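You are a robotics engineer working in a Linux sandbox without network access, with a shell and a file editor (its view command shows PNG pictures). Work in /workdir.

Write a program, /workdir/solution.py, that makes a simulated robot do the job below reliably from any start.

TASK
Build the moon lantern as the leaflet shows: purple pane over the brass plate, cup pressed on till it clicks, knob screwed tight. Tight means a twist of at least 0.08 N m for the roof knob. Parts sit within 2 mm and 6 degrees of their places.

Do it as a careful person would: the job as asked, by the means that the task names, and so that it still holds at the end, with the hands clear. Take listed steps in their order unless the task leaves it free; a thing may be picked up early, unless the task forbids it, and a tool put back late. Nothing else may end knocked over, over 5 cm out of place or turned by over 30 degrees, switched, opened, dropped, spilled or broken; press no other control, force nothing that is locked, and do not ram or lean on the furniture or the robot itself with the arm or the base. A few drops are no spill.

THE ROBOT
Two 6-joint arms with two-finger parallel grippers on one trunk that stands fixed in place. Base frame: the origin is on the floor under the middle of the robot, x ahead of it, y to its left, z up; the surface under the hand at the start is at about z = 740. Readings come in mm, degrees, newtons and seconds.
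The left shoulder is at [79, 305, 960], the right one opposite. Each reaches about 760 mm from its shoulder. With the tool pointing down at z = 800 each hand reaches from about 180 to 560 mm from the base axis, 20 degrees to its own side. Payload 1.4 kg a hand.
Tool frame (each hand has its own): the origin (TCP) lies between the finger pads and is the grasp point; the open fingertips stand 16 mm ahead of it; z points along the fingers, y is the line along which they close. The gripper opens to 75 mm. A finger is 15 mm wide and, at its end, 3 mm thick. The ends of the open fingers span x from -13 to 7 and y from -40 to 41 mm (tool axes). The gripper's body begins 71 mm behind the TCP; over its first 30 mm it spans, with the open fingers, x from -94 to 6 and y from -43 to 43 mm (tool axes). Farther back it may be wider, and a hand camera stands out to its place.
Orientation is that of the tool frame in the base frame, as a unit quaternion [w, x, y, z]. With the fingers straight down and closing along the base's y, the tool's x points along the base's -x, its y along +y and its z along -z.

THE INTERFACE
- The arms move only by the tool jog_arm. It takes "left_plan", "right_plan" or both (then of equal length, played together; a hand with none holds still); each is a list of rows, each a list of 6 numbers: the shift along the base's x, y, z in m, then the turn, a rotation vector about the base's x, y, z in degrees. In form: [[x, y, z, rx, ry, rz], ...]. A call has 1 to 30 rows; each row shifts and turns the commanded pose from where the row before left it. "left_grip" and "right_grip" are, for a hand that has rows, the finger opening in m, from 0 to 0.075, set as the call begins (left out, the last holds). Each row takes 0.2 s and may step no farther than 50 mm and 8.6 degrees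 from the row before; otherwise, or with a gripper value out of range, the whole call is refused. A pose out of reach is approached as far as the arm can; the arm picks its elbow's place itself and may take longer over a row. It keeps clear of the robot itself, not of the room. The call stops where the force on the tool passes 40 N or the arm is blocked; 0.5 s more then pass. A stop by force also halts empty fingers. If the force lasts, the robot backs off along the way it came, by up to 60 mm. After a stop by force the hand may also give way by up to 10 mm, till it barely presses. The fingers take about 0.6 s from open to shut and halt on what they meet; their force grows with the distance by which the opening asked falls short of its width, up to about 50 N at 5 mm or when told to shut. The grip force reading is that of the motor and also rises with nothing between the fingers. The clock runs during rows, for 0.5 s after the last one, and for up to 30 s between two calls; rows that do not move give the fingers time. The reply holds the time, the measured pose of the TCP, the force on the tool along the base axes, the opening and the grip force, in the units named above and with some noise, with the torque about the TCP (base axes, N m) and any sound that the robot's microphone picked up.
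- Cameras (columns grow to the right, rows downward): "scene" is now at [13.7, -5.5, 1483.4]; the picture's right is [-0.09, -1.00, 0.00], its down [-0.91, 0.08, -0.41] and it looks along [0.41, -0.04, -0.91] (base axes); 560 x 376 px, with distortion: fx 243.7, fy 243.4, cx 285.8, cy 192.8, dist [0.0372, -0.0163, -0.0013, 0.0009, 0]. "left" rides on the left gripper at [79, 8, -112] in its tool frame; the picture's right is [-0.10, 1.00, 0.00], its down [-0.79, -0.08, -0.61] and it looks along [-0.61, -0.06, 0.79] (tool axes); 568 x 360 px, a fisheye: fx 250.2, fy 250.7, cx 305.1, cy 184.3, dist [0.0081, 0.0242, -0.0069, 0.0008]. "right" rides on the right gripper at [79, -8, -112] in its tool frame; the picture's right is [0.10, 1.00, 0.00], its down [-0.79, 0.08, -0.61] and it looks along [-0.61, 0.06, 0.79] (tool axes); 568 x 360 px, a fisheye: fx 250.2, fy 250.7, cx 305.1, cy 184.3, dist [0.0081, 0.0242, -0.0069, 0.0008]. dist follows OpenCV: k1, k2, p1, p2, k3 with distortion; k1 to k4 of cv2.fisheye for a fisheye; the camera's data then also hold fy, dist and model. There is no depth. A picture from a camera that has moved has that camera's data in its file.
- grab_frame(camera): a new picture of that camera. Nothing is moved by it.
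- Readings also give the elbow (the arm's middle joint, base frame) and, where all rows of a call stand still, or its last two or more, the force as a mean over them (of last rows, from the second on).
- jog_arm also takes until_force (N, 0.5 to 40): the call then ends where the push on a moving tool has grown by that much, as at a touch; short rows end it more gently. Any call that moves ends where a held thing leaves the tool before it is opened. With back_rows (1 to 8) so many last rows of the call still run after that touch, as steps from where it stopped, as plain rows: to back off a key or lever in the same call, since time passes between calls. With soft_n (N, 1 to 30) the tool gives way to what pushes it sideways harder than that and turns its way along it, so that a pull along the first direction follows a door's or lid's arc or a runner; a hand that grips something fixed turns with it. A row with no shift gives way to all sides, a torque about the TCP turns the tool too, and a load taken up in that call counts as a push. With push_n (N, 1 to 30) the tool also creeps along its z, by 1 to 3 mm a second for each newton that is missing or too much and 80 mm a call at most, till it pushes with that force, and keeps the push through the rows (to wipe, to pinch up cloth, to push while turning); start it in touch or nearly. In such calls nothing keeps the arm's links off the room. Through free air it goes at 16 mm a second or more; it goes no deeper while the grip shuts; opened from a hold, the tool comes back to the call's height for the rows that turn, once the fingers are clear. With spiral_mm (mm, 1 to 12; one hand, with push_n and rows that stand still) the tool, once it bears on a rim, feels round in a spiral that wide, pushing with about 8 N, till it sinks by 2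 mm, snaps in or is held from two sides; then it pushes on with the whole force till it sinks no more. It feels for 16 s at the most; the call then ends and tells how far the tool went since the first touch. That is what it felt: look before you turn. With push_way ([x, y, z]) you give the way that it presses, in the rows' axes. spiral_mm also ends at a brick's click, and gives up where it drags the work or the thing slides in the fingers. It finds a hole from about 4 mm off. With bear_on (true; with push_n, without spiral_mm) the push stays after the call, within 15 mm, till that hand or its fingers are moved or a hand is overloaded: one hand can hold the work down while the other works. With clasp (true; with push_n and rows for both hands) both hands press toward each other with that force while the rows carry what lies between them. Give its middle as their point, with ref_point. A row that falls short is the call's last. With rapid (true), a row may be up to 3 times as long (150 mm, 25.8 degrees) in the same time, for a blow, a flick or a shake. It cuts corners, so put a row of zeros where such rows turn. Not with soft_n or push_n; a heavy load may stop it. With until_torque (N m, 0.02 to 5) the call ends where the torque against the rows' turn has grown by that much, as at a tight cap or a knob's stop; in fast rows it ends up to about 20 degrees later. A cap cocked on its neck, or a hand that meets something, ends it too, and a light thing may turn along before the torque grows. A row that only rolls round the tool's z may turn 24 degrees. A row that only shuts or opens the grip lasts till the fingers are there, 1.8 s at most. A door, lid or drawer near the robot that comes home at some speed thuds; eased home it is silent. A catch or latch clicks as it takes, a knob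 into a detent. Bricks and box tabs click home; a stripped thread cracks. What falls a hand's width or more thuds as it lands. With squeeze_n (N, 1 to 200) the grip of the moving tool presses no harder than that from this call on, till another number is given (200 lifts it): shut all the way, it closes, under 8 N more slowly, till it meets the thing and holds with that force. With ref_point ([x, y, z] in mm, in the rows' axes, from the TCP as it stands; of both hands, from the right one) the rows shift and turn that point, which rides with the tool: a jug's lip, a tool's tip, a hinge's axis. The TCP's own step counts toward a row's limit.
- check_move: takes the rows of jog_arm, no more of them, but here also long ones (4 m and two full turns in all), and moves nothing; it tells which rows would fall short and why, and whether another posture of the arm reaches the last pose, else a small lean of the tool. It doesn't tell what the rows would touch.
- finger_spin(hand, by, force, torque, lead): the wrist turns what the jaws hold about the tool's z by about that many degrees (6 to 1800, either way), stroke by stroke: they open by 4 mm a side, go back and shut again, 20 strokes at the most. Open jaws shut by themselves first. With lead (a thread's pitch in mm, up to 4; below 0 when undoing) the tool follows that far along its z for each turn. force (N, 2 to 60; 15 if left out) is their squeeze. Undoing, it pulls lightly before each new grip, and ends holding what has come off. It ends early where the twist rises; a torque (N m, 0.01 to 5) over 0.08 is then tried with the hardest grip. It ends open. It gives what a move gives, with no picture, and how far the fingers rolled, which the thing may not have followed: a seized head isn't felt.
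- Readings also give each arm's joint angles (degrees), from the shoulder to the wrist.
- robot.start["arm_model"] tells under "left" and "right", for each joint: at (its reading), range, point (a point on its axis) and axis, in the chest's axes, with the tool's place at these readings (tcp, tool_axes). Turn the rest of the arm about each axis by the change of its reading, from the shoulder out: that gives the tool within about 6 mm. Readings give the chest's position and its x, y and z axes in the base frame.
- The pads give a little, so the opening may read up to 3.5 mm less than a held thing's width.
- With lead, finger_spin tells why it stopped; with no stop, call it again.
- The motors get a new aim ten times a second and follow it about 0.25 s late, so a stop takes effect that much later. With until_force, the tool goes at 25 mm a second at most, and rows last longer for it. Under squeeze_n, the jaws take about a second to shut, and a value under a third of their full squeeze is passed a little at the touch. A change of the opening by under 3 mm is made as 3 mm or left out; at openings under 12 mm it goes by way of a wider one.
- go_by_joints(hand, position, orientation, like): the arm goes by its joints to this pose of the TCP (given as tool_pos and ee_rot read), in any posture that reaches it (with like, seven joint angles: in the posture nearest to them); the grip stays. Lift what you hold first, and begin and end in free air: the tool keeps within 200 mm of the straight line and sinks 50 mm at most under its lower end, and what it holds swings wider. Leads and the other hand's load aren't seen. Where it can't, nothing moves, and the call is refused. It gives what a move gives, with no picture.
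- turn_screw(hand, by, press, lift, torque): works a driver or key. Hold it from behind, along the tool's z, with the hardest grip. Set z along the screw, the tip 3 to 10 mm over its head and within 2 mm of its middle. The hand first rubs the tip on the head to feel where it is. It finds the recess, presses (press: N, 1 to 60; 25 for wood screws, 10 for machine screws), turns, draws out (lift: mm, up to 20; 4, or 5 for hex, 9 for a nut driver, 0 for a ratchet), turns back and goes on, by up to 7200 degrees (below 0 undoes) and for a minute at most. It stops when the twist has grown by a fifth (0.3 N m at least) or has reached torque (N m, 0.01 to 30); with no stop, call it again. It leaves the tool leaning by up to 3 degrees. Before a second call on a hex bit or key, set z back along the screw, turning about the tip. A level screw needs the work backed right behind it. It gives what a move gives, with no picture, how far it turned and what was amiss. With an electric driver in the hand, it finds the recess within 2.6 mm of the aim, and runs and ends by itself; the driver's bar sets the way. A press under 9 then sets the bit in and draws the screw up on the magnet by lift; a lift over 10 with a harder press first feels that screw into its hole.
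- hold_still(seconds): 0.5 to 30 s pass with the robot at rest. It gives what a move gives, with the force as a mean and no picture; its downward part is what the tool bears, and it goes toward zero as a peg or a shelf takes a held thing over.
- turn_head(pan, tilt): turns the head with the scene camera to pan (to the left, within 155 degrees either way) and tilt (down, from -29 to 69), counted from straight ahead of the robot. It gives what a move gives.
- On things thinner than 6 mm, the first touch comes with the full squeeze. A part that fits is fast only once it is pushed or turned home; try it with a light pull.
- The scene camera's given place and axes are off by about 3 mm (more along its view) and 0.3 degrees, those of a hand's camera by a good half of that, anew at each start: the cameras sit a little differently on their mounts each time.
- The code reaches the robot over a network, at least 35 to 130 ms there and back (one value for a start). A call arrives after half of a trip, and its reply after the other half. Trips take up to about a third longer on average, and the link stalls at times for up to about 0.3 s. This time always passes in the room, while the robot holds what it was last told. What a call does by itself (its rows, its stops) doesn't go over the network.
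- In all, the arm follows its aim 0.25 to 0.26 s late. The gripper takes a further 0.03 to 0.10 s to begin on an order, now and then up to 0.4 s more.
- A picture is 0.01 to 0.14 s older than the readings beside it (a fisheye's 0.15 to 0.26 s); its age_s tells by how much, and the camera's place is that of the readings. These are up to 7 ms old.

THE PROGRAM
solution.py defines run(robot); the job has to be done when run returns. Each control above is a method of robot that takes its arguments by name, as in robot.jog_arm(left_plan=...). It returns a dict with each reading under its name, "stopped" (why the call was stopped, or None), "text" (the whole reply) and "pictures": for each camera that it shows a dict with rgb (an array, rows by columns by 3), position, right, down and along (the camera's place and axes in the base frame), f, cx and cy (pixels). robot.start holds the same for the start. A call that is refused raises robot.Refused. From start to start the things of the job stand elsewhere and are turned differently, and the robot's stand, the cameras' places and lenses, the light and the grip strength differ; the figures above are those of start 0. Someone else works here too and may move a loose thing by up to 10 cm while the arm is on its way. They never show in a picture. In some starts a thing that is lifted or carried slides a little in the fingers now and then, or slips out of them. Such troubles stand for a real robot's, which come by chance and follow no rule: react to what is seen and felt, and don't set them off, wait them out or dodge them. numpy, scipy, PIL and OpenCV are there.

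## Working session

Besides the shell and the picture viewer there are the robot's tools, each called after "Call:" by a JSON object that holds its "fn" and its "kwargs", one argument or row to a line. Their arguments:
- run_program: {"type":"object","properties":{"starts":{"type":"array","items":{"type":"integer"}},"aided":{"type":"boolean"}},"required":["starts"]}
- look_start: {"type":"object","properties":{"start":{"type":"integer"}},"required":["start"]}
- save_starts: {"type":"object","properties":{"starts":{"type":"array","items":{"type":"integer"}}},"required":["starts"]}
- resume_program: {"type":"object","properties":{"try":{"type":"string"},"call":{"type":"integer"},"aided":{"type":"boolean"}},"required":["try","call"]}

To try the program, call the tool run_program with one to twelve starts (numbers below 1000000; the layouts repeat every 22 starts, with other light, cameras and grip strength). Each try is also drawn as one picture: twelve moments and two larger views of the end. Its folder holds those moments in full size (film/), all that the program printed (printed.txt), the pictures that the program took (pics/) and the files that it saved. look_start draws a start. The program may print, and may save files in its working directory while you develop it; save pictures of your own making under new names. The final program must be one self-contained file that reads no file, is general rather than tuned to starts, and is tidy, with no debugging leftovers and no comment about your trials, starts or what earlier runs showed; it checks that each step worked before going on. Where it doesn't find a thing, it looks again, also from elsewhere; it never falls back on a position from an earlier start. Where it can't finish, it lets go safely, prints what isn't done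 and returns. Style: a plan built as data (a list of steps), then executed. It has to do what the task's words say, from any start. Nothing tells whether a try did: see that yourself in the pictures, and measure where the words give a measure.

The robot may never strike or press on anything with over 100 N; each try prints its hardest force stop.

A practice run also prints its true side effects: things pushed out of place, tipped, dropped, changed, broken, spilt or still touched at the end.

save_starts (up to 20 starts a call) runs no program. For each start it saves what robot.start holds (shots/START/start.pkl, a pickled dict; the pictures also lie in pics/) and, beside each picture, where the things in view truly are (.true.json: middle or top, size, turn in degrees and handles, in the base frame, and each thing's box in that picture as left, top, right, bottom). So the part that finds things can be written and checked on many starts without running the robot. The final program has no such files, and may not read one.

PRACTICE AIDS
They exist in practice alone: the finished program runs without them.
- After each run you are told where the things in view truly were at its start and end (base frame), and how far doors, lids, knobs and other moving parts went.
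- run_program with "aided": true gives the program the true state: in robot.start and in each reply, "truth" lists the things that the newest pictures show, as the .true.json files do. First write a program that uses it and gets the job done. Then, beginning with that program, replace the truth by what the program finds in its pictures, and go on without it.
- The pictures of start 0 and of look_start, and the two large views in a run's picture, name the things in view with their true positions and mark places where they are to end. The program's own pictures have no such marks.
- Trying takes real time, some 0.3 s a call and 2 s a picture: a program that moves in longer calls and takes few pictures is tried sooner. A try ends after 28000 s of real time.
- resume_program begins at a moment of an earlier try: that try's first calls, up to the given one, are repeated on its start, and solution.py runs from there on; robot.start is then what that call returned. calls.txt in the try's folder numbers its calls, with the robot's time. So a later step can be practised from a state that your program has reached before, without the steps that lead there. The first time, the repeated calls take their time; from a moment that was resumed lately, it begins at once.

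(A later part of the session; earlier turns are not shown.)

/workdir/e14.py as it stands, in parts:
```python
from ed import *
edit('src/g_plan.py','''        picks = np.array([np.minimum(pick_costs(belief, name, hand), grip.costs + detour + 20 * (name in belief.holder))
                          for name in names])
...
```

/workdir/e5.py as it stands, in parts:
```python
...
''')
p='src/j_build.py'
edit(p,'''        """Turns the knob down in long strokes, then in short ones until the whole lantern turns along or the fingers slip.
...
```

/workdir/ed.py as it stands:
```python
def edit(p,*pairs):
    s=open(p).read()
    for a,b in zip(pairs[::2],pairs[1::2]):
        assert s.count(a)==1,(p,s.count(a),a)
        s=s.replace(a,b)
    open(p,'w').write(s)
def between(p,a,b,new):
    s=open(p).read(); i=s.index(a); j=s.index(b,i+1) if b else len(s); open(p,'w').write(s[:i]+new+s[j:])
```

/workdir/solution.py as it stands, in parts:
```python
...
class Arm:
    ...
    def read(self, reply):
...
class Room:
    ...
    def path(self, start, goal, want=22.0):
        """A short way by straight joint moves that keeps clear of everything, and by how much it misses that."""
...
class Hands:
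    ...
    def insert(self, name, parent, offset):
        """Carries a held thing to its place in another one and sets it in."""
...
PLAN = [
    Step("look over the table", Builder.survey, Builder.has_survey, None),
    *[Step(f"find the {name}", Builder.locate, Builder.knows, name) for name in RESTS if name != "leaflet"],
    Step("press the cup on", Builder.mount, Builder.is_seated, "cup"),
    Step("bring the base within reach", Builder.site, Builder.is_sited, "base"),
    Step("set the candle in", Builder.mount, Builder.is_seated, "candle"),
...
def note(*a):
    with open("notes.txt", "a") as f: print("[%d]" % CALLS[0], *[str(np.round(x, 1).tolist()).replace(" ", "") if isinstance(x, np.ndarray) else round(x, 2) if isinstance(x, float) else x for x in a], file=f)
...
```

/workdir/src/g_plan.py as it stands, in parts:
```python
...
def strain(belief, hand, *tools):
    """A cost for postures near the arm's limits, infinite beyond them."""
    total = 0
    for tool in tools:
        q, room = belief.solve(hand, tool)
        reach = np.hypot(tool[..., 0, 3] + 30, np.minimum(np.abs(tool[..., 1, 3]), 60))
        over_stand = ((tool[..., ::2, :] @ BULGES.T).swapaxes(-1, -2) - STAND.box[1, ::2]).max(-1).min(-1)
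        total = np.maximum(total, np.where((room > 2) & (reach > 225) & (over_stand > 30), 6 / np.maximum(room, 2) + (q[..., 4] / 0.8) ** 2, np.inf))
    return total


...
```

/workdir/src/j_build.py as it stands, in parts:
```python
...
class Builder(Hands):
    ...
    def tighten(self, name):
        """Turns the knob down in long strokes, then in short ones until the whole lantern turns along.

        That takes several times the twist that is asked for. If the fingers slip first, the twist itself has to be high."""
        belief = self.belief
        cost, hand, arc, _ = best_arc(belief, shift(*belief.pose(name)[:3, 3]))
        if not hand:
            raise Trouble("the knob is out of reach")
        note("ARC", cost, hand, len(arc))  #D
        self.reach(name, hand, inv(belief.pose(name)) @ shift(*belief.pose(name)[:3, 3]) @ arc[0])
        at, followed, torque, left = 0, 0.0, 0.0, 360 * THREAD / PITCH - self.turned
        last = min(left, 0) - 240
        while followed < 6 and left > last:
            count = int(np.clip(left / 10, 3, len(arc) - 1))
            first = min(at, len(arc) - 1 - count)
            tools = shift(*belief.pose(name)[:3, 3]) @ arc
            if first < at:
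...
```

```bash
cd /workdir && cat src/a_geom.py src/d_picture.py; cat mk.py
```

```text
import os
from collections import Counter, namedtuple
from contextlib import suppress
from itertools import chain, islice

os.environ.setdefault("OPENBLAS_NUM_THREADS", "1")

import cv2
import numpy as np
from scipy.optimize import linear_sum_assignment
from scipy.spatial import ConvexHull
from scipy.spatial.transform import Rotation

inv = np.linalg.inv
norm = np.linalg.norm
UP = np.array([0.0, 0.0, 1.0])
TABLE = 740.0
HANDS = ("left", "right")

# Ranges of hue, saturation and brightness, once the picture is balanced so that the table has TABLE_COLOUR.
TABLE_COLOUR = np.float32([0.55, 0.69, 0.56])
COLOURS = {
    "table": ((106, 150), (0.11, 0.40), (0.20, 9)),
    "walnut": ((-15, 42), (0.08, 0.56), (0.10, 0.56)),
    "beech": ((32, 66), (0.16, 0.48), (0.32, 9)),
    "copper": ((8, 33), (0.46, 9), (0.15, 9)),
    "brass": ((32, 68), (0.44, 9), (0.12, 9)),
    "white": ((-999, 106), (-1, 0.23), (0.45, 9)),
    "paper": ((-999, 999), (-1, 0.13), (0.50, 9)),
    "black": ((-999, 999), (-1, 0.34), (-1, 0.31)),
    "purple": ((-115, -55), (0.22, 9), (0.12, 9)),
    "orange": ((14, 38), (0.45, 9), (0.25, 9)),
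    "teal": ((158, 195), (0.38, 9), (0.15, 9)),
    "yellow": ((40, 66), (0.44, 9), (0.20, 9)),
}


# ---------------------------------------------------------------- poses (4 x 4, mm)

def unit(v):
    return v / (norm(v, axis=-1, keepdims=True) + 1e-12)


def rot(w):
    angle = float(np.sqrt(w[0] * w[0] + w[1] * w[1] + w[2] * w[2]))
    if angle < 1e-12:
        return np.eye(3)
    k = cross_matrix(w) / angle
    return np.eye(3) + np.sin(angle) * k + (1 - np.cos(angle)) * k @ k


def rotvec(r):
    return Rotation.from_matrix(r).as_rotvec()


def pose(r=None, p=None):
    m = np.eye(4)
    if r is not None:
        m[:3, :3] = r
    if p is not None:
        m[:3, 3] = p
    return m


def shift(x=0.0, y=0.0, z=0.0):
    return pose(p=(x, y, z))


def turn(x=0.0, y=0.0, z=0.0):
    return pose(rot(np.radians([x, y, z])))


def twist(v):
    return pose(rot(v[3:]), v[:3])


def untwist(m):
    return np.r_[m[:3, 3], rotvec(m[:3, :3])]


def cross_matrix(v):
    return np.array([[0, -v[2], v[1]], [v[2], 0, -v[0]], [-v[1], v[0], 0]])


def adjoint(m):
    """Carries a twist from the frame m into the frame that m is given in."""
    a = np.zeros((6, 6))
    a[:3, :3] = a[3:, 3:] = m[:3, :3]
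    a[:3, 3:] = cross_matrix(m[:3, 3]) @ m[:3, :3]
    return a


def apply(m, points):
    return np.asarray(points, float) @ m[:3, :3].T + m[:3, 3]


def yaw_of(m):
    return np.degrees(np.arctan2(m[1, 0], m[0, 0]))


def tilt_of(m):
    return np.degrees(np.arccos(np.clip(m[2, 2], -1, 1)))


def wrap(angle, period=360.0):
    return (angle + period / 2) % period - period / 2


def spread(x, y, z, rx, ry, rz):
    """Standard deviations of a pose, given in mm and degrees."""
    return np.r_[x, y, z, np.radians([rx, ry, rz])]


# ---------------------------------------------------------------- shapes

def rect(a, b, z, x=0.0, y=0.0):
    return np.array([[x + i * a / 2, y + j * b / 2, z] for i, j in ((1, 1), (-1, 1), (-1, -1), (1, -1))])


def circle(diameter, z, x=0.0, y=0.0, count=16):
    t = np.arange(count) * 2 * np.pi / count
    return np.c_[x + diameter / 2 * np.cos(t), y + diameter / 2 * np.sin(t), np.full(count, float(z))]


class Shape:
    """A rigid thing as convex solids, which hide what is behind them, and edges, which are looked for."""

    def __init__(self):
        self.solids, self.edges, self.corners = [], [], []

    def solid(self, *rings, colour=None):
        points = np.vstack(rings)
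        planes = np.unique(ConvexHull(points).equations.round(5), axis=0)
        middle = (points.min(0) + points.max(0)) / 2
        self.solids.append((planes, middle, norm(points - middle, axis=1).max(), colour))
        self.corners.append(points)
        return self

    def outline(self, *rings, hole=False):
        """Edges of the surface through a rising stack of rings; a single ring is a mark on a top face."""
        count = len(rings[0])
        nxt = np.roll(np.arange(count), -1)
        sides = [unit(np.cross(b[nxt] - a, b - a[nxt])) * (-1 if hole else 1) for a, b in zip(rings, rings[1:])]
        top = np.tile(UP, (count, 1))
        faces = [-top] + sides + [top] if sides else [top, top]
        for k, ring in enumerate(rings):
            for i in range(count):
                n1, n2 = faces[k][i], faces[k + 1][i]
                self.edges.append((ring[i], ring[nxt[i]], n1, n2, not sides or n1 @ n2 < 0.85))
        for k, side in enumerate(sides):
            for i in range(count):
                self.edges.append((rings[k][i], rings[k + 1][i], side[i - 1], side[i], side[i - 1] @ side[i] < 0.85))
        return self

    def body(self, *rings, colour=None):
        return self.solid(*rings, colour=colour).outline(*rings)

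    def done(self, step=2.5):
        rows = []
        for k, (a, b, _, _, _) in enumerate(self.edges):
            count = max(1, int(round(norm(b - a) / step)))
            keep = range(1, count - 1) if count > 6 else range(count)
            rows += [(k, (i + 0.5) / count) for i in keep]
        self.edge = np.array([r[0] for r in rows], int)
        self.part = np.array([r[1] for r in rows])
        a, b, self.n1, self.n2, self.sharp = (np.array([e[i] for e in self.edges])[self.edge] for i in range(5))
        self.points, self.along = a + self.part[:, None] * (b - a), unit(b - a)
        self.box = np.array([np.vstack(self.corners).min(0), np.vstack(self.corners).max(0)])
        self.middle, self.radius = self.box.mean(0), norm(self.box[1] - self.box[0]) / 2
        self.colours = np.array([list(COLOURS).index(s[3]) if s[3] else -1 for s in self.solids] + [-1])
        return self

    def hit(self, eye, ends, grow=0.0):
        """For lines from eye to ends: the share of the way at which each first meets the shape, and the solid met."""
        way = ends - eye
        length = norm(way, axis=1)
        first, which = np.full(len(ends), np.inf), np.full(len(ends), -1)
        for k, (planes, middle, radius, _) in enumerate(self.solids):
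            to = middle - eye
            near = np.flatnonzero(to @ to - (way @ to / length) ** 2 < (radius + 2 * abs(grow)) ** 2)
            if not len(near):
                continue
            rate = way[near] @ planes[:, :3].T
            rate[np.abs(rate) < 1e-9] = 1e-9
            t = (grow - planes[:, :3] @ eye - planes[:, 3]) / rate
            enter, leave = np.where(rate < 0, t, 0).max(1), np.where(rate > 0, t, np.inf).min(1)
            met = (enter < leave) & (enter < first[near])
            first[near[met]], which[near[met]] = enter[met], k
        return first, which

    def distance(self, points):
        """A lower bound of each point's distance from the shape; below zero inside."""
        return np.min([(points @ s[0][:, :3].T + s[0][:, 3]).max(1) for s in self.solids], axis=0)

    def skin(self, step):
        """Points about a step apart all over the surface."""
        grid = np.stack(np.meshgrid(*[np.linspace(a, b, int((b - a) / step) + 2) for a, b in self.box.T]), -1)
        points = [self.points[::max(1, int(step / 4))]]
        for planes, *_ in self.solids:
            near = grid.reshape(-1, 3)
            near = near[np.abs((near @ planes[:, :3].T + planes[:, 3]).max(1)) < step / 2]
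            for _ in range(3):
                depth = near @ planes[:, :3].T + planes[:, 3]
                near = near - planes[depth.argmax(1), :3] * depth.max(1)[:, None]
            points.append(near)
        points = np.vstack(self.corners + points)
        return points[np.unique(np.floor(points / (0.8 * step)), axis=0, return_index=True)[1]]


# ---------------------------------------------------------------- pictures

TURNS = 8


class Picture:
    """One picture with its lens, and maps of where it shows each colour and edges of each direction."""

    def __init__(self, camera, data):
        self.camera, self.rgb = camera, np.asarray(data["rgb"])
        self.focal = np.array([data["f"], data.get("fy", data["f"])])
        self.centre = np.array([data["cx"], data["cy"]])
        self.lens, self.fisheye = np.asarray(data["dist"], float), data["model"] == "fisheye"
        left, _, right = np.linalg.svd(np.array([data["right"], data["down"], data["along"]]).T)
        self.told = pose(left @ right, data["position"])
        self.size = np.array(self.rgb.shape[1::-1])
        self.light = ((np.arange(256) / 255) ** 1.5).astype(np.float32)[self.rgb]
        self.maps = {}

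    def project(self, points):
        k = self.lens
        if self.fisheye:
            radius = np.hypot(points[..., 0], points[..., 1]) + 1e-9
            angle = np.arctan2(radius, points[..., 2])
            a2 = angle * angle
            scale = angle * (1 + a2 * (k[0] + a2 * (k[1] + a2 * (k[2] + a2 * k[3])))) / radius
            return points[..., :2] * scale[..., None] * self.focal + self.centre
        x, y = (np.clip(points[..., i] / np.maximum(points[..., 2], 1), -2, 2) for i in (0, 1))
        r2 = x * x + y * y
        scale = 1 + r2 * (k[0] + r2 * (k[1] + r2 * k[4]))
        return np.stack([x * scale + 2 * k[2] * x * y + k[3] * (r2 + 2 * x * x),
                         y * scale + k[2] * (r2 + 2 * y * y) + 2 * k[3] * x * y], -1) * self.focal + self.centre

    def shows(self, points):
        pixels = self.project(points)
        ahead = unit(points)[..., 2] > 0.45
        return ahead & (pixels > 4).all(-1) & (pixels < self.size - 5).all(-1)

    def sample(self, image, pixels):
        pixels = pixels.astype(np.float32)
        return cv2.remap(image, pixels[..., 0], pixels[..., 1], cv2.INTER_LINEAR)

    def table_colour(self, eye, known=None):
        """The commonest tint where the table must be, or the known one if too little of it is in view."""
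        x, y = np.meshgrid(np.arange(340, 700, 6.0), np.arange(-450, 550, 6.0))
        points = apply(inv(eye), np.stack([x, y, 0 * x + TABLE], -1))
        shown = self.shows(points)
        values = self.sample(self.rgb, self.project(points))[shown].astype(np.float32) / 255
        usual = TABLE_COLOUR if known is None else known
        ratios = np.log((values + 0.01) / usual)
        alike = np.abs(ratios - ratios[:, 1:2]).max(1) < (0.22 if known is None else 0.09)
        values = values[alike & (ratios[:, 1] > -0.45) & (values[:, 1] > 1.03 * values[:, [0, 2]].max(1))]
        return np.median(values, 0) if len(values) > (50 if known is None else 1500) else usual

    def classify(self, table):
        gains = (TABLE_COLOUR / table / 255).astype(np.float32)
        balanced = self.rgb * gains
        glare = np.clip((self.rgb.min(2, keepdims=True) - np.float32(225)) / 25, 0, 1)
        hsv = cv2.cvtColor(balanced + glare * (balanced.max(2, keepdims=True) - balanced), cv2.COLOR_RGB2HSV)
        channels = ((hsv[..., 0] + 130) % 360 - 130, hsv[..., 1].copy(), hsv[..., 2].copy())
        self.colour = np.zeros((len(COLOURS) + 1,) + self.rgb.shape[:2], np.float32)
        for image, ranges in zip(self.colour, COLOURS.values()):
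            depth = [np.minimum(c - low, high - c) / soft for c, (low, high), soft in zip(channels, ranges, (7, 0.1, 0.1))]
            np.clip(np.minimum(np.minimum(depth[0], depth[1]), depth[2]) + 0.5, 0, 1, out=image)

    def stack(self, blur):
        """The colour maps followed by the edge maps, blurred and flattened."""
        if not self.maps:
            smooth = cv2.GaussianBlur(self.rgb.astype(np.float32), (0, 0), 0.7)
            gx, gy = (cv2.Sobel(smooth, -1, *order, scale=1 / 8) for order in ((1, 0), (0, 1)))
            total = np.ones((1, 3), np.float32)
            xx, yy, xy = (cv2.transform(a * b, total) for a, b in ((gx, gx), (gy, gy), (gx, gy)))
            same, differ = (xx - yy) / (xx + yy + 60), 2 * xy / (xx + yy + 60)
            angles = np.arange(TURNS, dtype=np.float32) * np.float32(2 * np.pi / TURNS)
            self.maps[0] = [*self.colour] + [same * np.cos(a) + differ * np.sin(a) for a in angles]
        if blur not in self.maps:
            self.maps[blur] = np.array([cv2.GaussianBlur(m, (0, 0), blur) for m in self.maps[0]]).ravel()
        return self.maps[blur]

    def flat_index(self, channel, pixels):
        column = np.clip(np.rint(pixels[..., 0]).astype(int), 0, self.size[0] - 1)
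        row = np.clip(np.rint(pixels[..., 1]).astype(int), 0, self.size[1] - 1)
        return (channel * self.size[1] + row) * self.size[0] + column

    def edges_near(self, pixels, normals, reach):
        """Along each normal: the offset of the likeliest edge, and its contrast (zero where there is none)."""
        offsets = np.arange(-reach - 1.5, reach + 1.51, 0.5)
        line = pixels[:, None] + offsets[None, :, None] * normals[:, None]
        aside = normals[:, None, ::-1] * [0.8, -0.8]
        profile = sum(self.sample(self.light, line + k * aside) for k in (-1, 0, 1)) / 3
        slope = norm(profile[:, 2:] - profile[:, :-2], axis=2) / np.sqrt(profile.mean((1, 2)) + 0.01)[:, None]
        before, here, after, offsets = slope[:, :-2], slope[:, 1:-1], slope[:, 2:], offsets[2:-2]
        merit = (here >= before) * (here >= after) * here / (here + 0.12) * np.exp(-0.5 * (offsets / reach) ** 2)
        best, rows = merit.argmax(1), np.arange(len(pixels))
        a, b, c = before[rows, best], here[rows, best], after[rows, best]
        offset = offsets[best] + 0.25 * np.clip((a - c) / np.minimum(a - 2 * b + c, -1e-9), -1, 1)
        return offset, b * (merit[rows, best] > 0)


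def hidden(eye, points, bodies):
    """Which of the points lie behind one of the bodies, each given as pose, shape and margin."""
    behind = np.zeros(len(points), bool)
    way = unit(points - eye)
    for place, shape, margin in bodies:
        to = apply(place, shape.middle) - eye
        near = np.flatnonzero(~behind & (to @ to - np.maximum(way @ to, 0) ** 2 < (shape.radius + margin) ** 2))
        if len(near):
            back = inv(place)
            behind[near] = shape.hit(apply(back, eye), apply(back, points[near]), margin)[0] < 1
    return behind


class Outline:
    """The points on a thing's edges that a camera should see, with the colour due on either side of each."""

    def __init__(self, picture, shape, seen_from, bodies):
        eye = inv(seen_from)[:3, 3]
        view = eye - shape.points
        one, other = (shape.n1 * view).sum(1), (shape.n2 * view).sum(1)
        keep = np.flatnonzero(np.where(shape.sharp, (one > 0) | (other > 0), one * other < 0))
        keep = keep[shape.hit(eye, shape.points[keep], -0.15)[0] > 1]
        self.whole = len(keep)
        keep = keep[picture.shows(apply(seen_from, shape.points[keep]))]
        keep = keep[~hidden(np.zeros(3), apply(seen_from, shape.points[keep]), bodies)]
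        points, along, view = shape.points[keep], shape.along[keep], view[keep]
        across = unit(np.cross(view, along)) * (norm(view, axis=1) / picture.focal[0])[:, None]
        pixels = picture.project(apply(seen_from, points))
        ahead = picture.project(apply(seen_from, points + along)) - pixels
        normals = unit(ahead)[:, ::-1] * [1, -1]
        normals *= np.sign(((picture.project(apply(seen_from, points + across)) - pixels) * normals).sum(1))[:, None]
        solid = shape.hit(eye, np.vstack([points + k * across for k in (0.4, -0.4, 1.6, -1.6)]))[1].reshape(4, -1)
        rim = (solid[:2] < 0).any(0)
        gaps = pixels[None] - pixels[:, None]
        crowded = ((np.abs((gaps * normals[:, None]).sum(2)) < 2.2) & (np.abs(normals @ normals.T) > 0.8)
                   & (np.abs((gaps * unit(ahead)[:, None]).sum(2)) < np.maximum(2.5, 2.5 * norm(ahead, axis=1))[:, None])
                   & (norm(np.cross(points[None] - points[:, None], along[:, None]), axis=2) > 1.5)).any(1)
        use = (rim | ~crowded) & (norm(ahead, axis=1) * norm(view, axis=1) > 0.15 * picture.focal[0])
        self.share = len(keep) / max(self.whole, 1)
        self.points, self.normals, self.rim = points[use], normals[use], rim[use]
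        self.sides = shape.colours[solid[2:, use]]
        self.pixel_mm = norm(view[use], axis=1) / picture.focal[0]

    def pixels(self, picture, seen_from):
        """Where the points fall, and how that changes with a twist of the thing."""
        points = apply(seen_from, self.points)
        pixels = picture.project(points)
        rate = np.stack([(picture.project(points + 0.01 * axis) - pixels) / 0.01 for axis in seen_from[:3, :3].T], -1)
        return pixels, np.concatenate([rate, np.cross(self.points[:, None], rate)], -1)

    def probes(self, pixels):
        """Places, maps and weights whose weighted sum is high where the thing is: its edges, and its colour inside only."""
        angle = np.arctan2(self.normals[:, 1], self.normals[:, 0])
        edge = len(COLOURS) + 1 + np.rint(angle / np.pi * TURNS).astype(int) % TURNS
        own = np.where(self.sides < 0, self.sides[::-1], self.sides)
        weight = np.where(self.sides < 0, -0.5, 0.5 + 0.3 * self.rim) * (own >= 0)
        return (np.stack([pixels, pixels + 1.6 * self.normals, pixels - 1.6 * self.normals], 1),
                np.c_[edge, own.T % (len(COLOURS) + 1)], np.c_[0.5 + 0.5 * self.rim, weight.T])
import glob,sys,re
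src=''.join(open(f).read() for f in sorted(glob.glob('/workdir/src/*.py')))
if sys.argv[1]=='final': out=re.sub(r'.*#D\n','',src)
else: out=src+open('/workdir/devhead.py').read()+open(sys.argv[1]).read()
compile(out,'solution.py','exec'); open('/workdir/solution.py','w').write(out); print(len(out.split('\n')),'lines')
```

```bash
cd /workdir && ls runs/039_start121 runs/039_start121/film; ls runs/039_start121/pics | tail -4; cat audit.py; python - <<'E'
import sys; sys.path.insert(0,'/workdir')
from ed import *
edit('src/a_geom.py','import os\nfrom coll','''"""Builds the moon lantern.

The shapes of the kit's parts are fitted to the cameras' pictures. A Kalman filter keeps their poses together with the
arms' errors, so that a held part is steered by where it is seen to be. PLAN, at the end of the file, lists the steps;
each has a test, and the first step whose test fails is the one that is worked on.
"""
import os
from coll''')
E
python mk.py final && python -m pyflakes solution.py 2>&1 | head; grep -n "note(\|mark(\|truths\|SHORT" solution.py; awk 'length>140' solution.py | wc -l; python - <<'E'
import ast,re
s=open('/workdir/solution.py').read(); t=ast.parse(s)
names=[n.name for n in ast.walk(t) if isinstance(n,(ast.FunctionDef,ast.ClassDef))]+[x.id for n in t.body if isinstance(n,ast.Assign) for tg in n.targets for x in ast.walk(tg) if isinstance(x,ast.Name)]
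print([n for n in set(names) if len(re.findall(r'\b'+n+r'\b',s))<2])
attrs={n.attr for n in ast.walk(t) if isinstance(n,ast.Attribute) and isinstance(n.ctx,ast.Store)}; loads={n.attr for n in ast.walk(t) if isinstance(n,ast.Attribute) and isinstance(n.ctx,ast.Load)}
print(attrs-loads)
for f in ast.walk(t):
    if isinstance(f,ast.FunctionDef):
        st={n.id for n in ast.walk(f) if isinstance(n,ast.Name) and isinstance(n.ctx,ast.Store)}|{a.arg for a in f.args.args}; ld={n.id for n in ast.walk(f) if isinstance(n,ast.Name) and isinstance(n.ctx,ast.Load)}
        if st-ld-{'_','self'}: print(f.name,st-ld-{'_','self'})
E
```

```text
runs/039_start121:
calls.txt
film
film.png
log.pkl
notes.txt
pics
printed.txt
short.pkl
solution.py
st

runs/039_start121/film:
00_0s.png
01_39s.png
02_88s.png
03_136s.png
04_200s.png
05_317s.png
06_447s.png
07_689s.png
08_813s.png
09_954s.png
10_1193s.png
11_1352s.png
616_right.json
616_right.png
618_right.json
618_right.png
import pickle,glob,sys,re,numpy as np
def rel(t,b):
    a=np.radians(b['yaw']); d=np.array(t['centre'][:2])-b['centre'][:2]; return np.array([d[0]*np.cos(a)+d[1]*np.sin(a),-d[0]*np.sin(a)+d[1]*np.cos(a)])
for d in sorted(glob.glob('runs/%s*'%sys.argv[1])):
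    L=pickle.load(open(d+'/log.pkl','rb')); N=open(d+'/notes.txt').read(); o=[]
    def last(name,count=1,zok=lambda z:True):
        for c,n,k,r in L[::-1]:
            T=r.get('truth',[]); b=[t for t in T if t['name']=='lantern base']; P=[t for t in T if t['name']==name]
            if b and len(P)==count: return c,b[0],P
    if 'truth' in L[-1][3]:
        c,b,P=last('lantern pane',4); o.append('panes@%d '%c+' '.join('%d,%d,%d'%(*np.round(rel(t,b)),t['centre'][2]-811) for t in P))
        c,b,P=last('grooved post',4); o.append('posts %s'%max(round(abs((np.degrees(np.arctan2(*-rel(t,b)[::-1]))-45-(t['yaw']-b['yaw'])+180)%360-180)) for t in P))
        for n in('candle cup','battery candle'): c,b,P=last(n); o.append('%d,%d,%d'%(*np.round(rel(P[0],b)),P[0]['centre'][2]))
    st=re.findall(r'stroke (\d+) (\S+) (\S+)',N)
    print(d[-2:],*o,'snap',N.count('snap'),'T',[float(s[1]) for s in st[-2:]],[round(float(s[2])) for s in st[-3:]],len(st),'B',N.count('BLOCKED'),'S',N.count('SAG'),'R',N.count('RELAY'),'N',N.count('NUDGE'),'miss',max(map(float,re.findall(r'travel .* (\S+)\n',N))),'cpu',re.findall(r'cpu (\d+)',N)[-1])
2456 lines
python3.13: No module named pyflakes
1
[]
set()
tighten {'cost'}
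```

```bash
cd /workdir && python - <<'E'
import sys; sys.path.insert(0,'/workdir')
from ed import *
edit('src/j_build.py','cost, hand, arc, _ = best_arc','_, hand, arc, _ = best_arc','note("ARC", cost, hand','note("ARC", hand')
edit('src/g_plan.py','''        total = np.maximum(total, np.where((room > 2) & (reach > 225) & (over_stand > 30), 6 / np.maximum(room, 2) + (q[..., 4] / 0.8) ** 2, np.inf))
''','''        able = (room > 2) & (reach > 225) & (over_stand > 30)
        total = np.maximum(total, np.where(able, 6 / np.maximum(room, 2) + (q[..., 4] / 0.8) ** 2, np.inf))
''')
E
python mk.py final; awk 'length>132' solution.py | wc -l; cp solution.py final041.py
```

```text
2457 lines
5
```

Call:
{"fn": "run_program", "kwargs": {
  "starts": [130,131,132,133,134,135,136,137,138,139,140,141]
}}

```text
start 130: the program ran to its end; ended at 1441 s after 584 calls; force stops 0; side effects: none; picture: runs/041_start130/film.png
truly, at the start (base frame, mm): lantern base middle [363.0, -17.0, 754.0], turned -79.0 degrees; battery candle middle [414.0, 400.0, 771.0], turned -57.0 degrees; grooved post middle [392.0, 311.0, 809.0], turned -92.0 degrees; grooved post middle [390.0, 251.0, 809.0], turned -2.0 degrees; grooved post middle [388.0, 191.0, 809.0], turned -92.0 degrees; grooved post middle [386.0, 131.0, 809.0], turned -2.0 degrees; lantern pane middle [447.0, -378.0, 797.0], turned -92.0 degrees; lantern pane middle [335.0, -373.0, 797.0], turned -92.0 degrees; lantern pane middle [503.0, -380.0, 797.0], turned -92.0 degrees; lantern pane middle [391.0, -376.0, 797.0], turned -92.0 degrees; lantern crown middle [268.0, 357.0, 746.0], turned 175.0 degrees; lantern roof middle [425.0, -204.0, 773.0], turned 137.0 degrees; candle cup middle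 [534.0, -72.0, 750.0], turned -100.0 degrees; roof knob middle [500.0, 11.0, 754.0], turned -64.0 degrees; post holder middle [389.0, 221.0, 750.0], turned -92.0 degrees; pane holder middle [421.0, -377.0, 752.0], turned -92.0 degrees
truly, at the end (base frame, mm): lantern base middle [299.0, -54.0, 754.0], turned -137.0 degrees; grooved post middle [362.0, -57.0, 811.0], turned 133.0 degrees; grooved post middle [296.0, -118.0, 811.0], turned 43.0 degrees; grooved post middle [301.0, 10.0, 811.0], turned -137.0 degrees; grooved post middle [235.0, -51.0, 811.0], turned -47.0 degrees; lantern pane middle [268.0, -21.0, 811.0], turned 42.0 degrees; lantern pane middle [265.0, -84.0, 811.0], turned 132.0 degrees; lantern pane middle [332.0, -24.0, 811.0], turned -48.0 degrees; lantern crown middle [299.0, -54.0, 868.0], turned -48.0 degrees; lantern roof middle [299.0, -54.0, 899.0], turned 132.0 degrees; roof knob middle [299.0, -54.0, 940.0], turned 91.0 degrees; pane holder middle [421.0, -377.0, 752.0], turned -92.0 degrees
Trying to press the cup on: the cup is not where it was.
The lantern is built.

start 131: the program ran to its end; ended at 526 s after 207 calls; force stops 0; side effects: none; picture: runs/041_start131/film.png
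truly, at the start (base frame, mm): lantern base middle [528.0, -73.0, 754.0], turned -9.0 degrees; battery candle middle [372.0, 195.0, 771.0], turned 55.0 degrees; grooved post middle [536.0, 298.0, 809.0], turned -113.0 degrees; grooved post middle [512.0, 242.0, 809.0], turned -23.0 degrees; grooved post middle [489.0, 187.0, 809.0], turned -113.0 degrees; grooved post middle [465.0, 132.0, 809.0], turned -23.0 degrees; lantern pane middle [440.0, -385.0, 797.0], turned -70.0 degrees; lantern pane middle [334.0, -423.0, 797.0], turned -70.0 degrees; lantern pane middle [492.0, -366.0, 797.0], turned -70.0 degrees; lantern pane middle [387.0, -404.0, 797.0], turned -70.0 degrees; lantern crown middle [338.0, 72.0, 746.0], turned 96.0 degrees; lantern roof middle [372.0, -194.0, 773.0], turned -172.0 degrees; candle cup middle [241.0, -74.0, 750.0], turned -163.0 degrees; roof knob middle [430.0, 393.0, 754.0], turned -100.0 degrees; post holder middle [501.0, 215.0, 750.0], turned -113.0 degrees; pane holder middle [415.0, -394.0, 752.0], turned -70.0 degrees
truly, at the end (base frame, mm): lantern base middle [528.0, -73.0, 754.0], turned -9.0 degrees; battery candle middle [372.0, 195.0, 771.0], turned 55.0 degrees; grooved post middle [536.0, 298.0, 809.0], turned -113.0 degrees; grooved post middle [512.0, 242.0, 809.0], turned -23.0 degrees; grooved post middle [489.0, 187.0, 809.0], turned -113.0 degrees; grooved post middle [465.0, 132.0, 809.0], turned -23.0 degrees; lantern pane middle [440.0, -385.0, 797.0], turned -70.0 degrees; lantern pane middle [334.0, -423.0, 797.0], turned -70.0 degrees; lantern pane middle [492.0, -366.0, 797.0], turned -70.0 degrees; lantern pane middle [387.0, -404.0, 797.0], turned -70.0 degrees; lantern crown middle [338.0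, 72.0, 746.0], turned 96.0 degrees; lantern roof middle [372.0, -194.0, 773.0], turned -172.0 degrees; candle cup middle [241.0, -74.0, 750.0], turned -163.0 degrees; roof knob middle [430.0, 393.0, 754.0], turned -100.0 degrees; pane holder middle [415.0, -394.0, 752.0], turned -70.0 degrees
Trying to find the cup: the cup is nowhere to be seen.
Trying to find the cup: the cup is nowhere to be seen.
Trying to find the cup: the cup is nowhere to be seen.
Trying to find the cup: the cup is nowhere to be seen.
Trying to find the cup: the cup is nowhere to be seen.
Not done: find the cup; press the cup on; bring the base within reach; set the candle in; raise post 1 of 4; raise post 2 of 4; raise post 3 of 4; raise post 4 of 4; slide the purple pane in; slide the orange pane in; slide the yellow pane in; slide the teal pane in; put the crown on; put the roof on; put the knob on; screw the knob tight; take the hands away.

start 132: the program ran to its end; ended at 1441 s after 568 calls; force stops 0; side effects: none; picture: runs/041_start132/film.png
truly, at the start (base frame, mm): lantern base middle [391.0, -50.0, 754.0], turned 65.0 degrees; battery candle middle [309.0, 343.0, 771.0], turned -12.0 degrees; grooved post middle [444.0, 329.0, 809.0], turned -91.0 degrees; grooved post middle [444.0, 269.0, 809.0], turned -1.0 degrees; grooved post middle [443.0, 209.0, 809.0], turned -91.0 degrees; grooved post middle [442.0, 149.0, 809.0], turned -1.0 degrees; lantern pane middle [384.0, -394.0, 797.0], turned -105.0 degrees; lantern pane middle [276.0, -365.0, 797.0], turned -105.0 degrees; lantern pane middle [438.0, -409.0, 797.0], turned -105.0 degrees; lantern pane middle [330.0, -380.0, 797.0], turned -105.0 degrees; lantern crown middle [277.0,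 168.0, 746.0], turned -95.0 degrees; lantern roof middle [402.0, -220.0, 773.0], turned -86.0 degrees; candle cup middle [250.0, -261.0, 750.0], turned 2.0 degrees; roof knob middle [428.0, 72.0, 754.0], turned 83.0 degrees; post holder middle [443.0, 239.0, 750.0], turned -91.0 degrees; pane holder middle [359.0, -388.0, 752.0], turned -105.0 degrees
truly, at the end (base frame, mm): lantern base middle [293.0, -54.0, 754.0], turned -10.0 degrees; grooved post middle [257.0, -1.0, 811.0], turned -100.0 degrees; grooved post middle [346.0, -18.0, 811.0], turned 170.0 degrees; grooved post middle [241.0, -90.0, 811.0], turned -10.0 degrees; lantern pane middle [302.0, -10.0, 811.0], turned -11.0 degrees; lantern pane middle [249.0, -46.0, 811.0], turned 79.0 degrees; lantern crown middle [293.0, -54.0, 868.0], turned -11.0 degrees; lantern roof middle [293.0, -54.0, 899.0], turned -101.0 degrees; roof knob middle [293.0, -54.0, 940.0], turned 64.0 degrees; pane holder middle [359.0, -388.0, 752.0], turned -105.0 degrees
Trying to put the knob on: the fingers missed the knob.
The lantern is built.

start 133: the program ran to its end; ended at 1331 s after 562 calls; force stops 0; side effects: none; picture: runs/041_start133/film.png
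truly, at the start (base frame, mm): lantern base middle [458.0, -39.0, 754.0], turned -173.0 degrees; battery candle middle [303.0, 327.0, 771.0], turned 126.0 degrees; grooved post middle [459.0, 320.0, 809.0], turned -67.0 degrees; grooved post middle [482.0, 264.0, 809.0], turned 23.0 degrees; grooved post middle [506.0, 209.0, 809.0], turned -67.0 degrees; grooved post middle [529.0, 154.0, 809.0], turned 23.0 degrees; lantern pane middle [407.0, -357.0, 797.0], turned -100.0 degrees; lantern pane middle [296.0, -337.0, 797.0], turned -100.0 degrees; lantern pane middle [462.0, -367.0, 797.0], turned -100.0 degrees; lantern pane middle [352.0, -347.0, 797.0], turned -100.0 degrees; lantern crown middle [332.0, 173.0, 746.0], turned -97.0 degrees; lantern roof middle [395.0, -195.0, 773.0], turned 83.0 degrees; candle cup middle [318.0, -54.0, 750.0], turned 15.0 degrees; roof knob middle [400.0, 403.0, 754.0], turned -4.0 degrees; pane holder middle [381.0, -353.0, 752.0], turned -100.0 degrees; post holder middle [494.0, 237.0, 750.0], turned -67.0 degrees
truly, at the end (base frame, mm): lantern base middle [330.0, -13.0, 754.0], turned 158.0 degrees; grooved post middle [389.0, 11.0, 811.0], turned 158.0 degrees; grooved post middle [272.0, -38.0, 811.0], turned -22.0 degrees; grooved post middle [306.0, 45.0, 811.0], turned -112.0 degrees; lantern pane middle [348.0, 28.0, 811.0], turned 157.0 degrees; lantern pane middle [289.0, 4.0, 811.0], turned -113.0 degrees; lantern crown middle [330.0, -13.0, 868.0], turned -113.0 degrees; lantern roof middle [330.0, -13.0, 899.0], turned 157.0 degrees; roof knob middle [330.0, -13.0, 940.0], turned 111.0 degrees; pane holder middle [381.0, -353.0, 752.0], turned -100.0 degrees
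The lantern is built.

start 134: the program ran to its end; ended at 1299 s after 539 calls; force stops 0; side effects: none; picture: runs/041_start134/film.png
truly, at the start (base frame, mm): lantern base middle [347.0, -39.0, 754.0], turned 171.0 degrees; battery candle middle [272.0, 364.0, 771.0], turned 82.0 degrees; grooved post middle [358.0, 305.0, 809.0], turned -90.0 degrees; grooved post middle [358.0, 245.0, 809.0], turned 0.0 degrees; grooved post middle [358.0, 185.0, 809.0], turned -90.0 degrees; grooved post middle [358.0, 125.0, 809.0], turned 0.0 degrees; lantern pane middle [420.0, -378.0, 797.0], turned -88.0 degrees; lantern pane middle [308.0, -382.0, 797.0], turned -88.0 degrees; lantern pane middle [476.0, -376.0, 797.0], turned -88.0 degrees; lantern pane middle [364.0, -380.0, 797.0], turned -88.0 degrees; lantern crown middle [223.0, 154.0, 746.0], turned -111.0 degrees; lantern roof middle [246.0, -227.0, 773.0], turned -32.0 degrees; candle cup middle [423.0, -218.0, 750.0], turned -39.0 degrees; roof knob middle [341.0, 389.0, 754.0], turned -4.0 degrees; pane holder middle [394.0, -379.0, 752.0], turned -88.0 degrees; post holder middle [358.0, 215.0, 750.0], turned -90.0 degrees
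truly, at the end (base frame, mm): lantern base middle [347.0, -36.0, 754.0], turned 160.0 degrees; grooved post middle [405.0, -10.0, 811.0], turned 160.0 degrees; grooved post middle [321.0, 21.0, 811.0], turned -110.0 degrees; grooved post middle [290.0, -63.0, 811.0], turned -20.0 degrees; lantern pane middle [363.0, 6.0, 811.0], turned -21.0 degrees; lantern pane middle [305.0, -21.0, 811.0], turned 69.0 degrees; lantern crown middle [347.0, -36.0, 868.0], turned -21.0 degrees; lantern roof middle [347.0, -36.0, 899.0], turned 69.0 degrees; roof knob middle [347.0, -36.0, 940.0], turned 113.0 degrees; pane holder middle [394.0, -379.0, 752.0], turned -88.0 degrees
The lantern is built.

start 135: the program ran to its end; ended at 1534 s after 625 calls; force stops 0; side effects: none; picture: runs/041_start135/film.png
truly, at the start (base frame, mm): lantern base middle [540.0, 86.0, 754.0], turned 179.0 degrees; battery candle middle [567.0, 241.0, 771.0], turned -177.0 degrees; grooved post middle [467.0, 409.0, 809.0], turned -91.0 degrees; grooved post middle [465.0, 349.0, 809.0], turned -1.0 degrees; grooved post middle [464.0, 289.0, 809.0], turned -91.0 degrees; grooved post middle [463.0, 229.0, 809.0], turned -1.0 degrees; lantern pane middle [431.0, -274.0, 797.0], turned -88.0 degrees; lantern pane middle [319.0, -277.0, 797.0], turned -88.0 degrees; lantern pane middle [487.0, -272.0, 797.0], turned -88.0 degrees; lantern pane middle [375.0, -275.0, 797.0], turned -88.0 degrees; lantern crown middle [350.0, 185.0, 746.0], turned -94.0 degrees; lantern roof middle [481.0, -99.0, 773.0], turned 78.0 degrees; candle cup middle [319.0, 13.0, 750.0], turned 9.0 degrees; roof knob middle [306.0, 418.0, 754.0], turned -100.0 degrees; pane holder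 middle [405.0, -274.0, 752.0], turned -88.0 degrees; post holder middle [465.0, 319.0, 750.0], turned -91.0 degrees
truly, at the end (base frame, mm): lantern base middle [318.0, -67.0, 754.0], turned 171.0 degrees; grooved post middle [281.0, -15.0, 811.0], turned -99.0 degrees; grooved post middle [370.0, -29.0, 811.0], turned 171.0 degrees; grooved post middle [267.0, -104.0, 811.0], turned -9.0 degrees; lantern pane middle [326.0, -22.0, 811.0], turned 171.0 degrees; lantern pane middle [274.0, -59.0, 811.0], turned -99.0 degrees; lantern crown middle [318.0, -67.0, 868.0], turned -100.0 degrees; lantern roof middle [318.0, -67.0, 899.0], turned -10.0 degrees; roof knob middle [318.0, -67.0, 940.0], turned 111.0 degrees
The lantern is built.

start 136: the program ran to its end; ended at 1399 s after 597 calls; force stops 0; side effects: none; picture: runs/041_start136/film.png
truly, at the start (base frame, mm): lantern base middle [438.0, -22.0, 754.0], turned 171.0 degrees; battery candle middle [456.0, 436.0, 771.0], turned -174.0 degrees; grooved post middle [561.0, 261.0, 809.0], turned -90.0 degrees; grooved post middle [561.0, 201.0, 809.0], turned 0.0 degrees; grooved post middle [561.0, 141.0, 809.0], turned -90.0 degrees; grooved post middle [561.0, 81.0, 809.0], turned 0.0 degrees; lantern pane middle [528.0, -384.0, 797.0], turned -65.0 degrees; lantern pane middle [427.0, -431.0, 797.0], turned -65.0 degrees; lantern pane middle [579.0, -361.0, 797.0], turned -65.0 degrees; lantern pane middle [478.0, -408.0, 797.0], turned -65.0 degrees; lantern crown middle [399.0, 214.0, 746.0], turned -172.0 degrees; lantern roof middle [357.0, -221.0, 773.0], turned 101.0 degrees; candle cup middle [558.0, -97.0, 750.0], turned -15.0 degrees; roof knob middle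 [395.0, 367.0, 754.0], turned -95.0 degrees; pane holder middle [505.0, -395.0, 752.0], turned -65.0 degrees; post holder middle [561.0, 171.0, 750.0], turned -90.0 degrees
truly, at the end (base frame, mm): lantern base middle [373.0, -16.0, 754.0], turned 143.0 degrees; grooved post middle [364.0, 47.0, 811.0], turned -127.0 degrees; grooved post middle [381.0, -79.0, 811.0], turned 53.0 degrees; grooved post middle [436.0, -7.0, 811.0], turned 143.0 degrees; grooved post middle [310.0, -25.0, 811.0], turned -37.0 degrees; lantern pane middle [400.0, 20.0, 811.0], turned -37.0 degrees; lantern pane middle [337.0, 11.0, 811.0], turned 53.0 degrees; lantern pane middle [345.0, -52.0, 811.0], turned -37.0 degrees; lantern crown middle [373.0, -16.0, 868.0], turned 143.0 degrees; lantern roof middle [373.0, -16.0, 899.0], turned 142.0 degrees; roof knob middle [373.0, -16.0, 940.0], turned 111.0 degrees
The lantern is built.

start 137: the program ran to its end; ended at 1700 s after 687 calls; force stops 0; side effects: none; picture: runs/041_start137/film.png
truly, at the start (base frame, mm): lantern base middle [534.0, 98.0, 754.0], turned 167.0 degrees; battery candle middle [340.0, 394.0, 771.0], turned 120.0 degrees; grooved post middle [614.0, 472.0, 809.0], turned -91.0 degrees; grooved post middle [613.0, 412.0, 809.0], turned -1.0 degrees; grooved post middle [612.0, 352.0, 809.0], turned -91.0 degrees; grooved post middle [611.0, 292.0, 809.0], turned -1.0 degrees; lantern pane middle [537.0, -253.0, 797.0], turned -89.0 degrees; lantern pane middle [425.0, -254.0, 797.0], turned -89.0 degrees; lantern pane middle [593.0, -252.0, 797.0], turned -89.0 degrees; lantern pane middle [481.0, -253.0, 797.0], turned -89.0 degrees; lantern crown middle [427.0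, 264.0, 746.0], turned -80.0 degrees; lantern roof middle [482.0, -105.0, 773.0], turned -93.0 degrees; candle cup middle [381.0, 74.0, 750.0], turned -76.0 degrees; roof knob middle [497.0, 563.0, 754.0], turned -29.0 degrees; pane holder middle [511.0, -253.0, 752.0], turned -89.0 degrees; post holder middle [613.0, 382.0, 750.0], turned -91.0 degrees
truly, at the end (base frame, mm): lantern base middle [392.0, -23.0, 754.0], turned 175.0 degrees; grooved post middle [441.0, 18.0, 811.0], turned 175.0 degrees; grooved post middle [344.0, -64.0, 811.0], turned -5.0 degrees; grooved post middle [351.0, 26.0, 811.0], turned -95.0 degrees; lantern pane middle [396.0, 22.0, 811.0], turned 175.0 degrees; lantern pane middle [347.0, -18.0, 811.0], turned -95.0 degrees; lantern crown middle [392.0, -23.0, 868.0], turned -95.0 degrees; lantern roof middle [392.0, -23.0, 899.0], turned -96.0 degrees; roof knob middle [392.0, -23.0, 940.0], turned 112.0 degrees
Trying to bring the base within reach: the base has slipped out.
The lantern is built.

start 138: the program ran to its end; ended at 1508 s after 599 calls; force stops 0; side effects: none; picture: runs/041_start138/film.png
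truly, at the start (base frame, mm): lantern base middle [486.0, 122.0, 754.0], turned 61.0 degrees; battery candle middle [359.0, 499.0, 771.0], turned 10.0 degrees; grooved post middle [550.0, 503.0, 809.0], turned -87.0 degrees; grooved post middle [553.0, 443.0, 809.0], turned 3.0 degrees; grooved post middle [556.0, 383.0, 809.0], turned -87.0 degrees; grooved post middle [560.0, 323.0, 809.0], turned 3.0 degrees; lantern pane middle [466.0, -198.0, 797.0], turned -70.0 degrees; lantern pane middle [361.0, -236.0, 797.0], turned -70.0 degrees; lantern pane middle [519.0, -179.0, 797.0], turned -70.0 degrees; lantern pane middle [413.0, -217.0, 797.0], turned -70.0 degrees; lantern crown middle [372.0, 373.0, 746.0], turned 24.0 degrees; lantern roof middle [312.0, 149.0, 773.0], turned -164.0 degrees; candle cup middle [316.0, -36.0, 750.0], turned 4.0 degrees; roof knob middle [332.0, 588.0, 754.0], turned 5.0 degrees; pane holder middle [442.0, -207.0, 752.0], turned -70.0 degrees; post holder middle [555.0, 413.0, 750.0], turned -87.0 degrees
truly, at the end (base frame, mm): lantern base middle [356.0, -22.0, 754.0], turned -9.0 degrees; grooved post middle [304.0, -59.0, 811.0], turned -9.0 degrees; grooved post middle [407.0, 16.0, 811.0], turned 171.0 degrees; grooved post middle [319.0, 30.0, 811.0], turned -99.0 degrees; lantern pane middle [363.0, 23.0, 811.0], turned -10.0 degrees; lantern pane middle [311.0, -14.0, 811.0], turned 80.0 degrees; lantern crown middle [356.0, -22.0, 868.0], turned -100.0 degrees; lantern roof middle [356.0, -22.0, 899.0], turned 170.0 degrees; roof knob middle [356.0, -22.0, 940.0], turned 110.0 degrees
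Trying to raise post 1 of 4: the left arm was held up (None).
The lantern is built.

start 139: the program ran to its end; ended at 1660 s after 687 calls; force stops 0; side effects: none; picture: runs/041_start139/film.png
truly, at the start (base frame, mm): lantern base middle [504.0, 79.0, 754.0], turned 93.0 degrees; battery candle middle [587.0, 227.0, 771.0], turned 26.0 degrees; grooved post middle [491.0, 389.0, 809.0], turned -101.0 degrees; grooved post middle [479.0, 330.0, 809.0], turned -11.0 degrees; grooved post middle [468.0, 271.0, 809.0], turned -101.0 degrees; grooved post middle [456.0, 212.0, 809.0], turned -11.0 degrees; lantern pane middle [602.0, -302.0, 797.0], turned -98.0 degrees; lantern pane middle [491.0, -287.0, 797.0], turned -98.0 degrees; lantern pane middle [658.0, -309.0, 797.0], turned -98.0 degrees; lantern pane middle [547.0, -295.0, 797.0], turned -98.0 degrees; lantern crown middle [521.0, 573.0, 746.0], turned 42.0 degrees; lantern roof middle [477.0, -140.0, 773.0], turned -79.0 degrees; candle cup middle [637.0, -81.0, 750.0], turned -22.0 degrees; roof knob middle [654.0, 359.0, 754.0], turned 40.0 degrees; post holder middle [473.0, 300.0, 750.0], turned -101.0 degrees; pane holder middle [576.0, -299.0, 752.0], turned -98.0 degrees
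truly, at the end (base frame, mm): lantern base middle [420.0, 40.0, 754.0], turned 81.0 degrees; grooved post middle [472.0, 77.0, 811.0], turned 171.0 degrees; grooved post middle [368.0, 3.0, 811.0], turned -9.0 degrees; grooved post middle [383.0, 92.0, 811.0], turned -99.0 degrees; lantern pane middle [428.0, 84.0, 811.0], turned 170.0 degrees; lantern pane middle [376.0, 48.0, 811.0], turned -100.0 degrees; lantern crown middle [420.0, 40.0, 868.0], turned -10.0 degrees; lantern roof middle [420.0, 40.0, 899.0], turned -101.0 degrees; roof knob middle [420.0, 40.0, 940.0], turned -158.0 degrees
The lantern is built.

start 140: the program ran to its end; ended at 1728 s after 691 calls; force stops 0; side effects: none; picture: runs/041_start140/film.png
truly, at the start (base frame, mm): lantern base middle [526.0, 102.0, 754.0], turned 85.0 degrees; battery candle middle [393.0, 519.0, 771.0], turned 33.0 degrees; grooved post middle [553.0, 497.0, 809.0], turned -90.0 degrees; grooved post middle [553.0, 437.0, 809.0], turned 0.0 degrees; grooved post middle [553.0, 377.0, 809.0], turned -90.0 degrees; grooved post middle [553.0, 317.0, 809.0], turned 0.0 degrees; lantern pane middle [503.0, -245.0, 797.0], turned -105.0 degrees; lantern pane middle [395.0, -217.0, 797.0], turned -105.0 degrees; lantern pane middle [557.0, -259.0, 797.0], turned -105.0 degrees; lantern pane middle [449.0, -231.0, 797.0], turned -105.0 degrees; lantern crown middle [411.0, 303.0, 746.0], turned -124.0 degrees; lantern roof middle [465.0, -77.0, 773.0], turned 177.0 degrees; candle cup middle [611.0, -49.0, 750.0], turned -57.0 degrees; roof knob middle [637.0, 209.0, 754.0], turned 42.0 degrees; pane holder middle [478.0, -239.0, 752.0], turned -105.0 degrees; post holder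 middle [553.0, 407.0, 750.0], turned -90.0 degrees
truly, at the end (base frame, mm): lantern base middle [376.0, -8.0, 754.0], turned 73.0 degrees; grooved post middle [432.0, 22.0, 811.0], turned 163.0 degrees; grooved post middle [319.0, -38.0, 811.0], turned -17.0 degrees; grooved post middle [346.0, 48.0, 811.0], turned -107.0 degrees; lantern pane middle [389.0, 35.0, 811.0], turned 163.0 degrees; lantern pane middle [333.0, 5.0, 811.0], turned -107.0 degrees; lantern crown middle [376.0, -8.0, 868.0], turned 163.0 degrees; lantern roof middle [376.0, -8.0, 899.0], turned -108.0 degrees; roof knob middle [376.0, -8.0, 940.0], turned 122.0 degrees
Trying to press the cup on: the cup is not where it was.
The lantern is built.

start 141: the program ran to its end; ended at 1504 s after 619 calls; force stops 0; side effects: none; picture: runs/041_start141/film.png
truly, at the start (base frame, mm): lantern base middle [495.0, 2.0, 754.0], turned -93.0 degrees; battery candle middle [378.0, 329.0, 771.0], turned -126.0 degrees; grooved post middle [533.0, 340.0, 809.0], turned -90.0 degrees; grooved post middle [534.0, 280.0, 809.0], turned 0.0 degrees; grooved post middle [534.0, 220.0, 809.0], turned -90.0 degrees; grooved post middle [534.0, 160.0, 809.0], turned 0.0 degrees; lantern pane middle [492.0, -357.0, 797.0], turned -108.0 degrees; lantern pane middle [385.0, -321.0, 797.0], turned -108.0 degrees; lantern pane middle [545.0, -374.0, 797.0], turned -108.0 degrees; lantern pane middle [438.0, -339.0, 797.0], turned -108.0 degrees; lantern crown middle [405.0, 180.0, 746.0], turned -76.0 degrees; lantern roof middle [490.0, -165.0, 773.0], turned 10.0 degrees; candle cup middle [360.0, -169.0, 750.0], turned 121.0 degrees; roof knob middle [620.0, 162.0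, 754.0], turned 88.0 degrees; post holder middle [534.0, 250.0, 750.0], turned -90.0 degrees; pane holder middle [467.0, -349.0, 752.0], turned -108.0 degrees
truly, at the end (base frame, mm): lantern base middle [370.0, -11.0, 754.0], turned -117.0 degrees; grooved post middle [351.0, 50.0, 811.0], turned -117.0 degrees; grooved post middle [310.0, -31.0, 811.0], turned -27.0 degrees; lantern pane middle [330.0, 10.0, 811.0], turned -117.0 degrees; lantern crown middle [370.0, -11.0, 868.0], turned -117.0 degrees; lantern roof middle [370.0, -11.0, 899.0], turned -28.0 degrees; roof knob middle [370.0, -11.0, 940.0], turned 170.0 degrees
The lantern is built.
```

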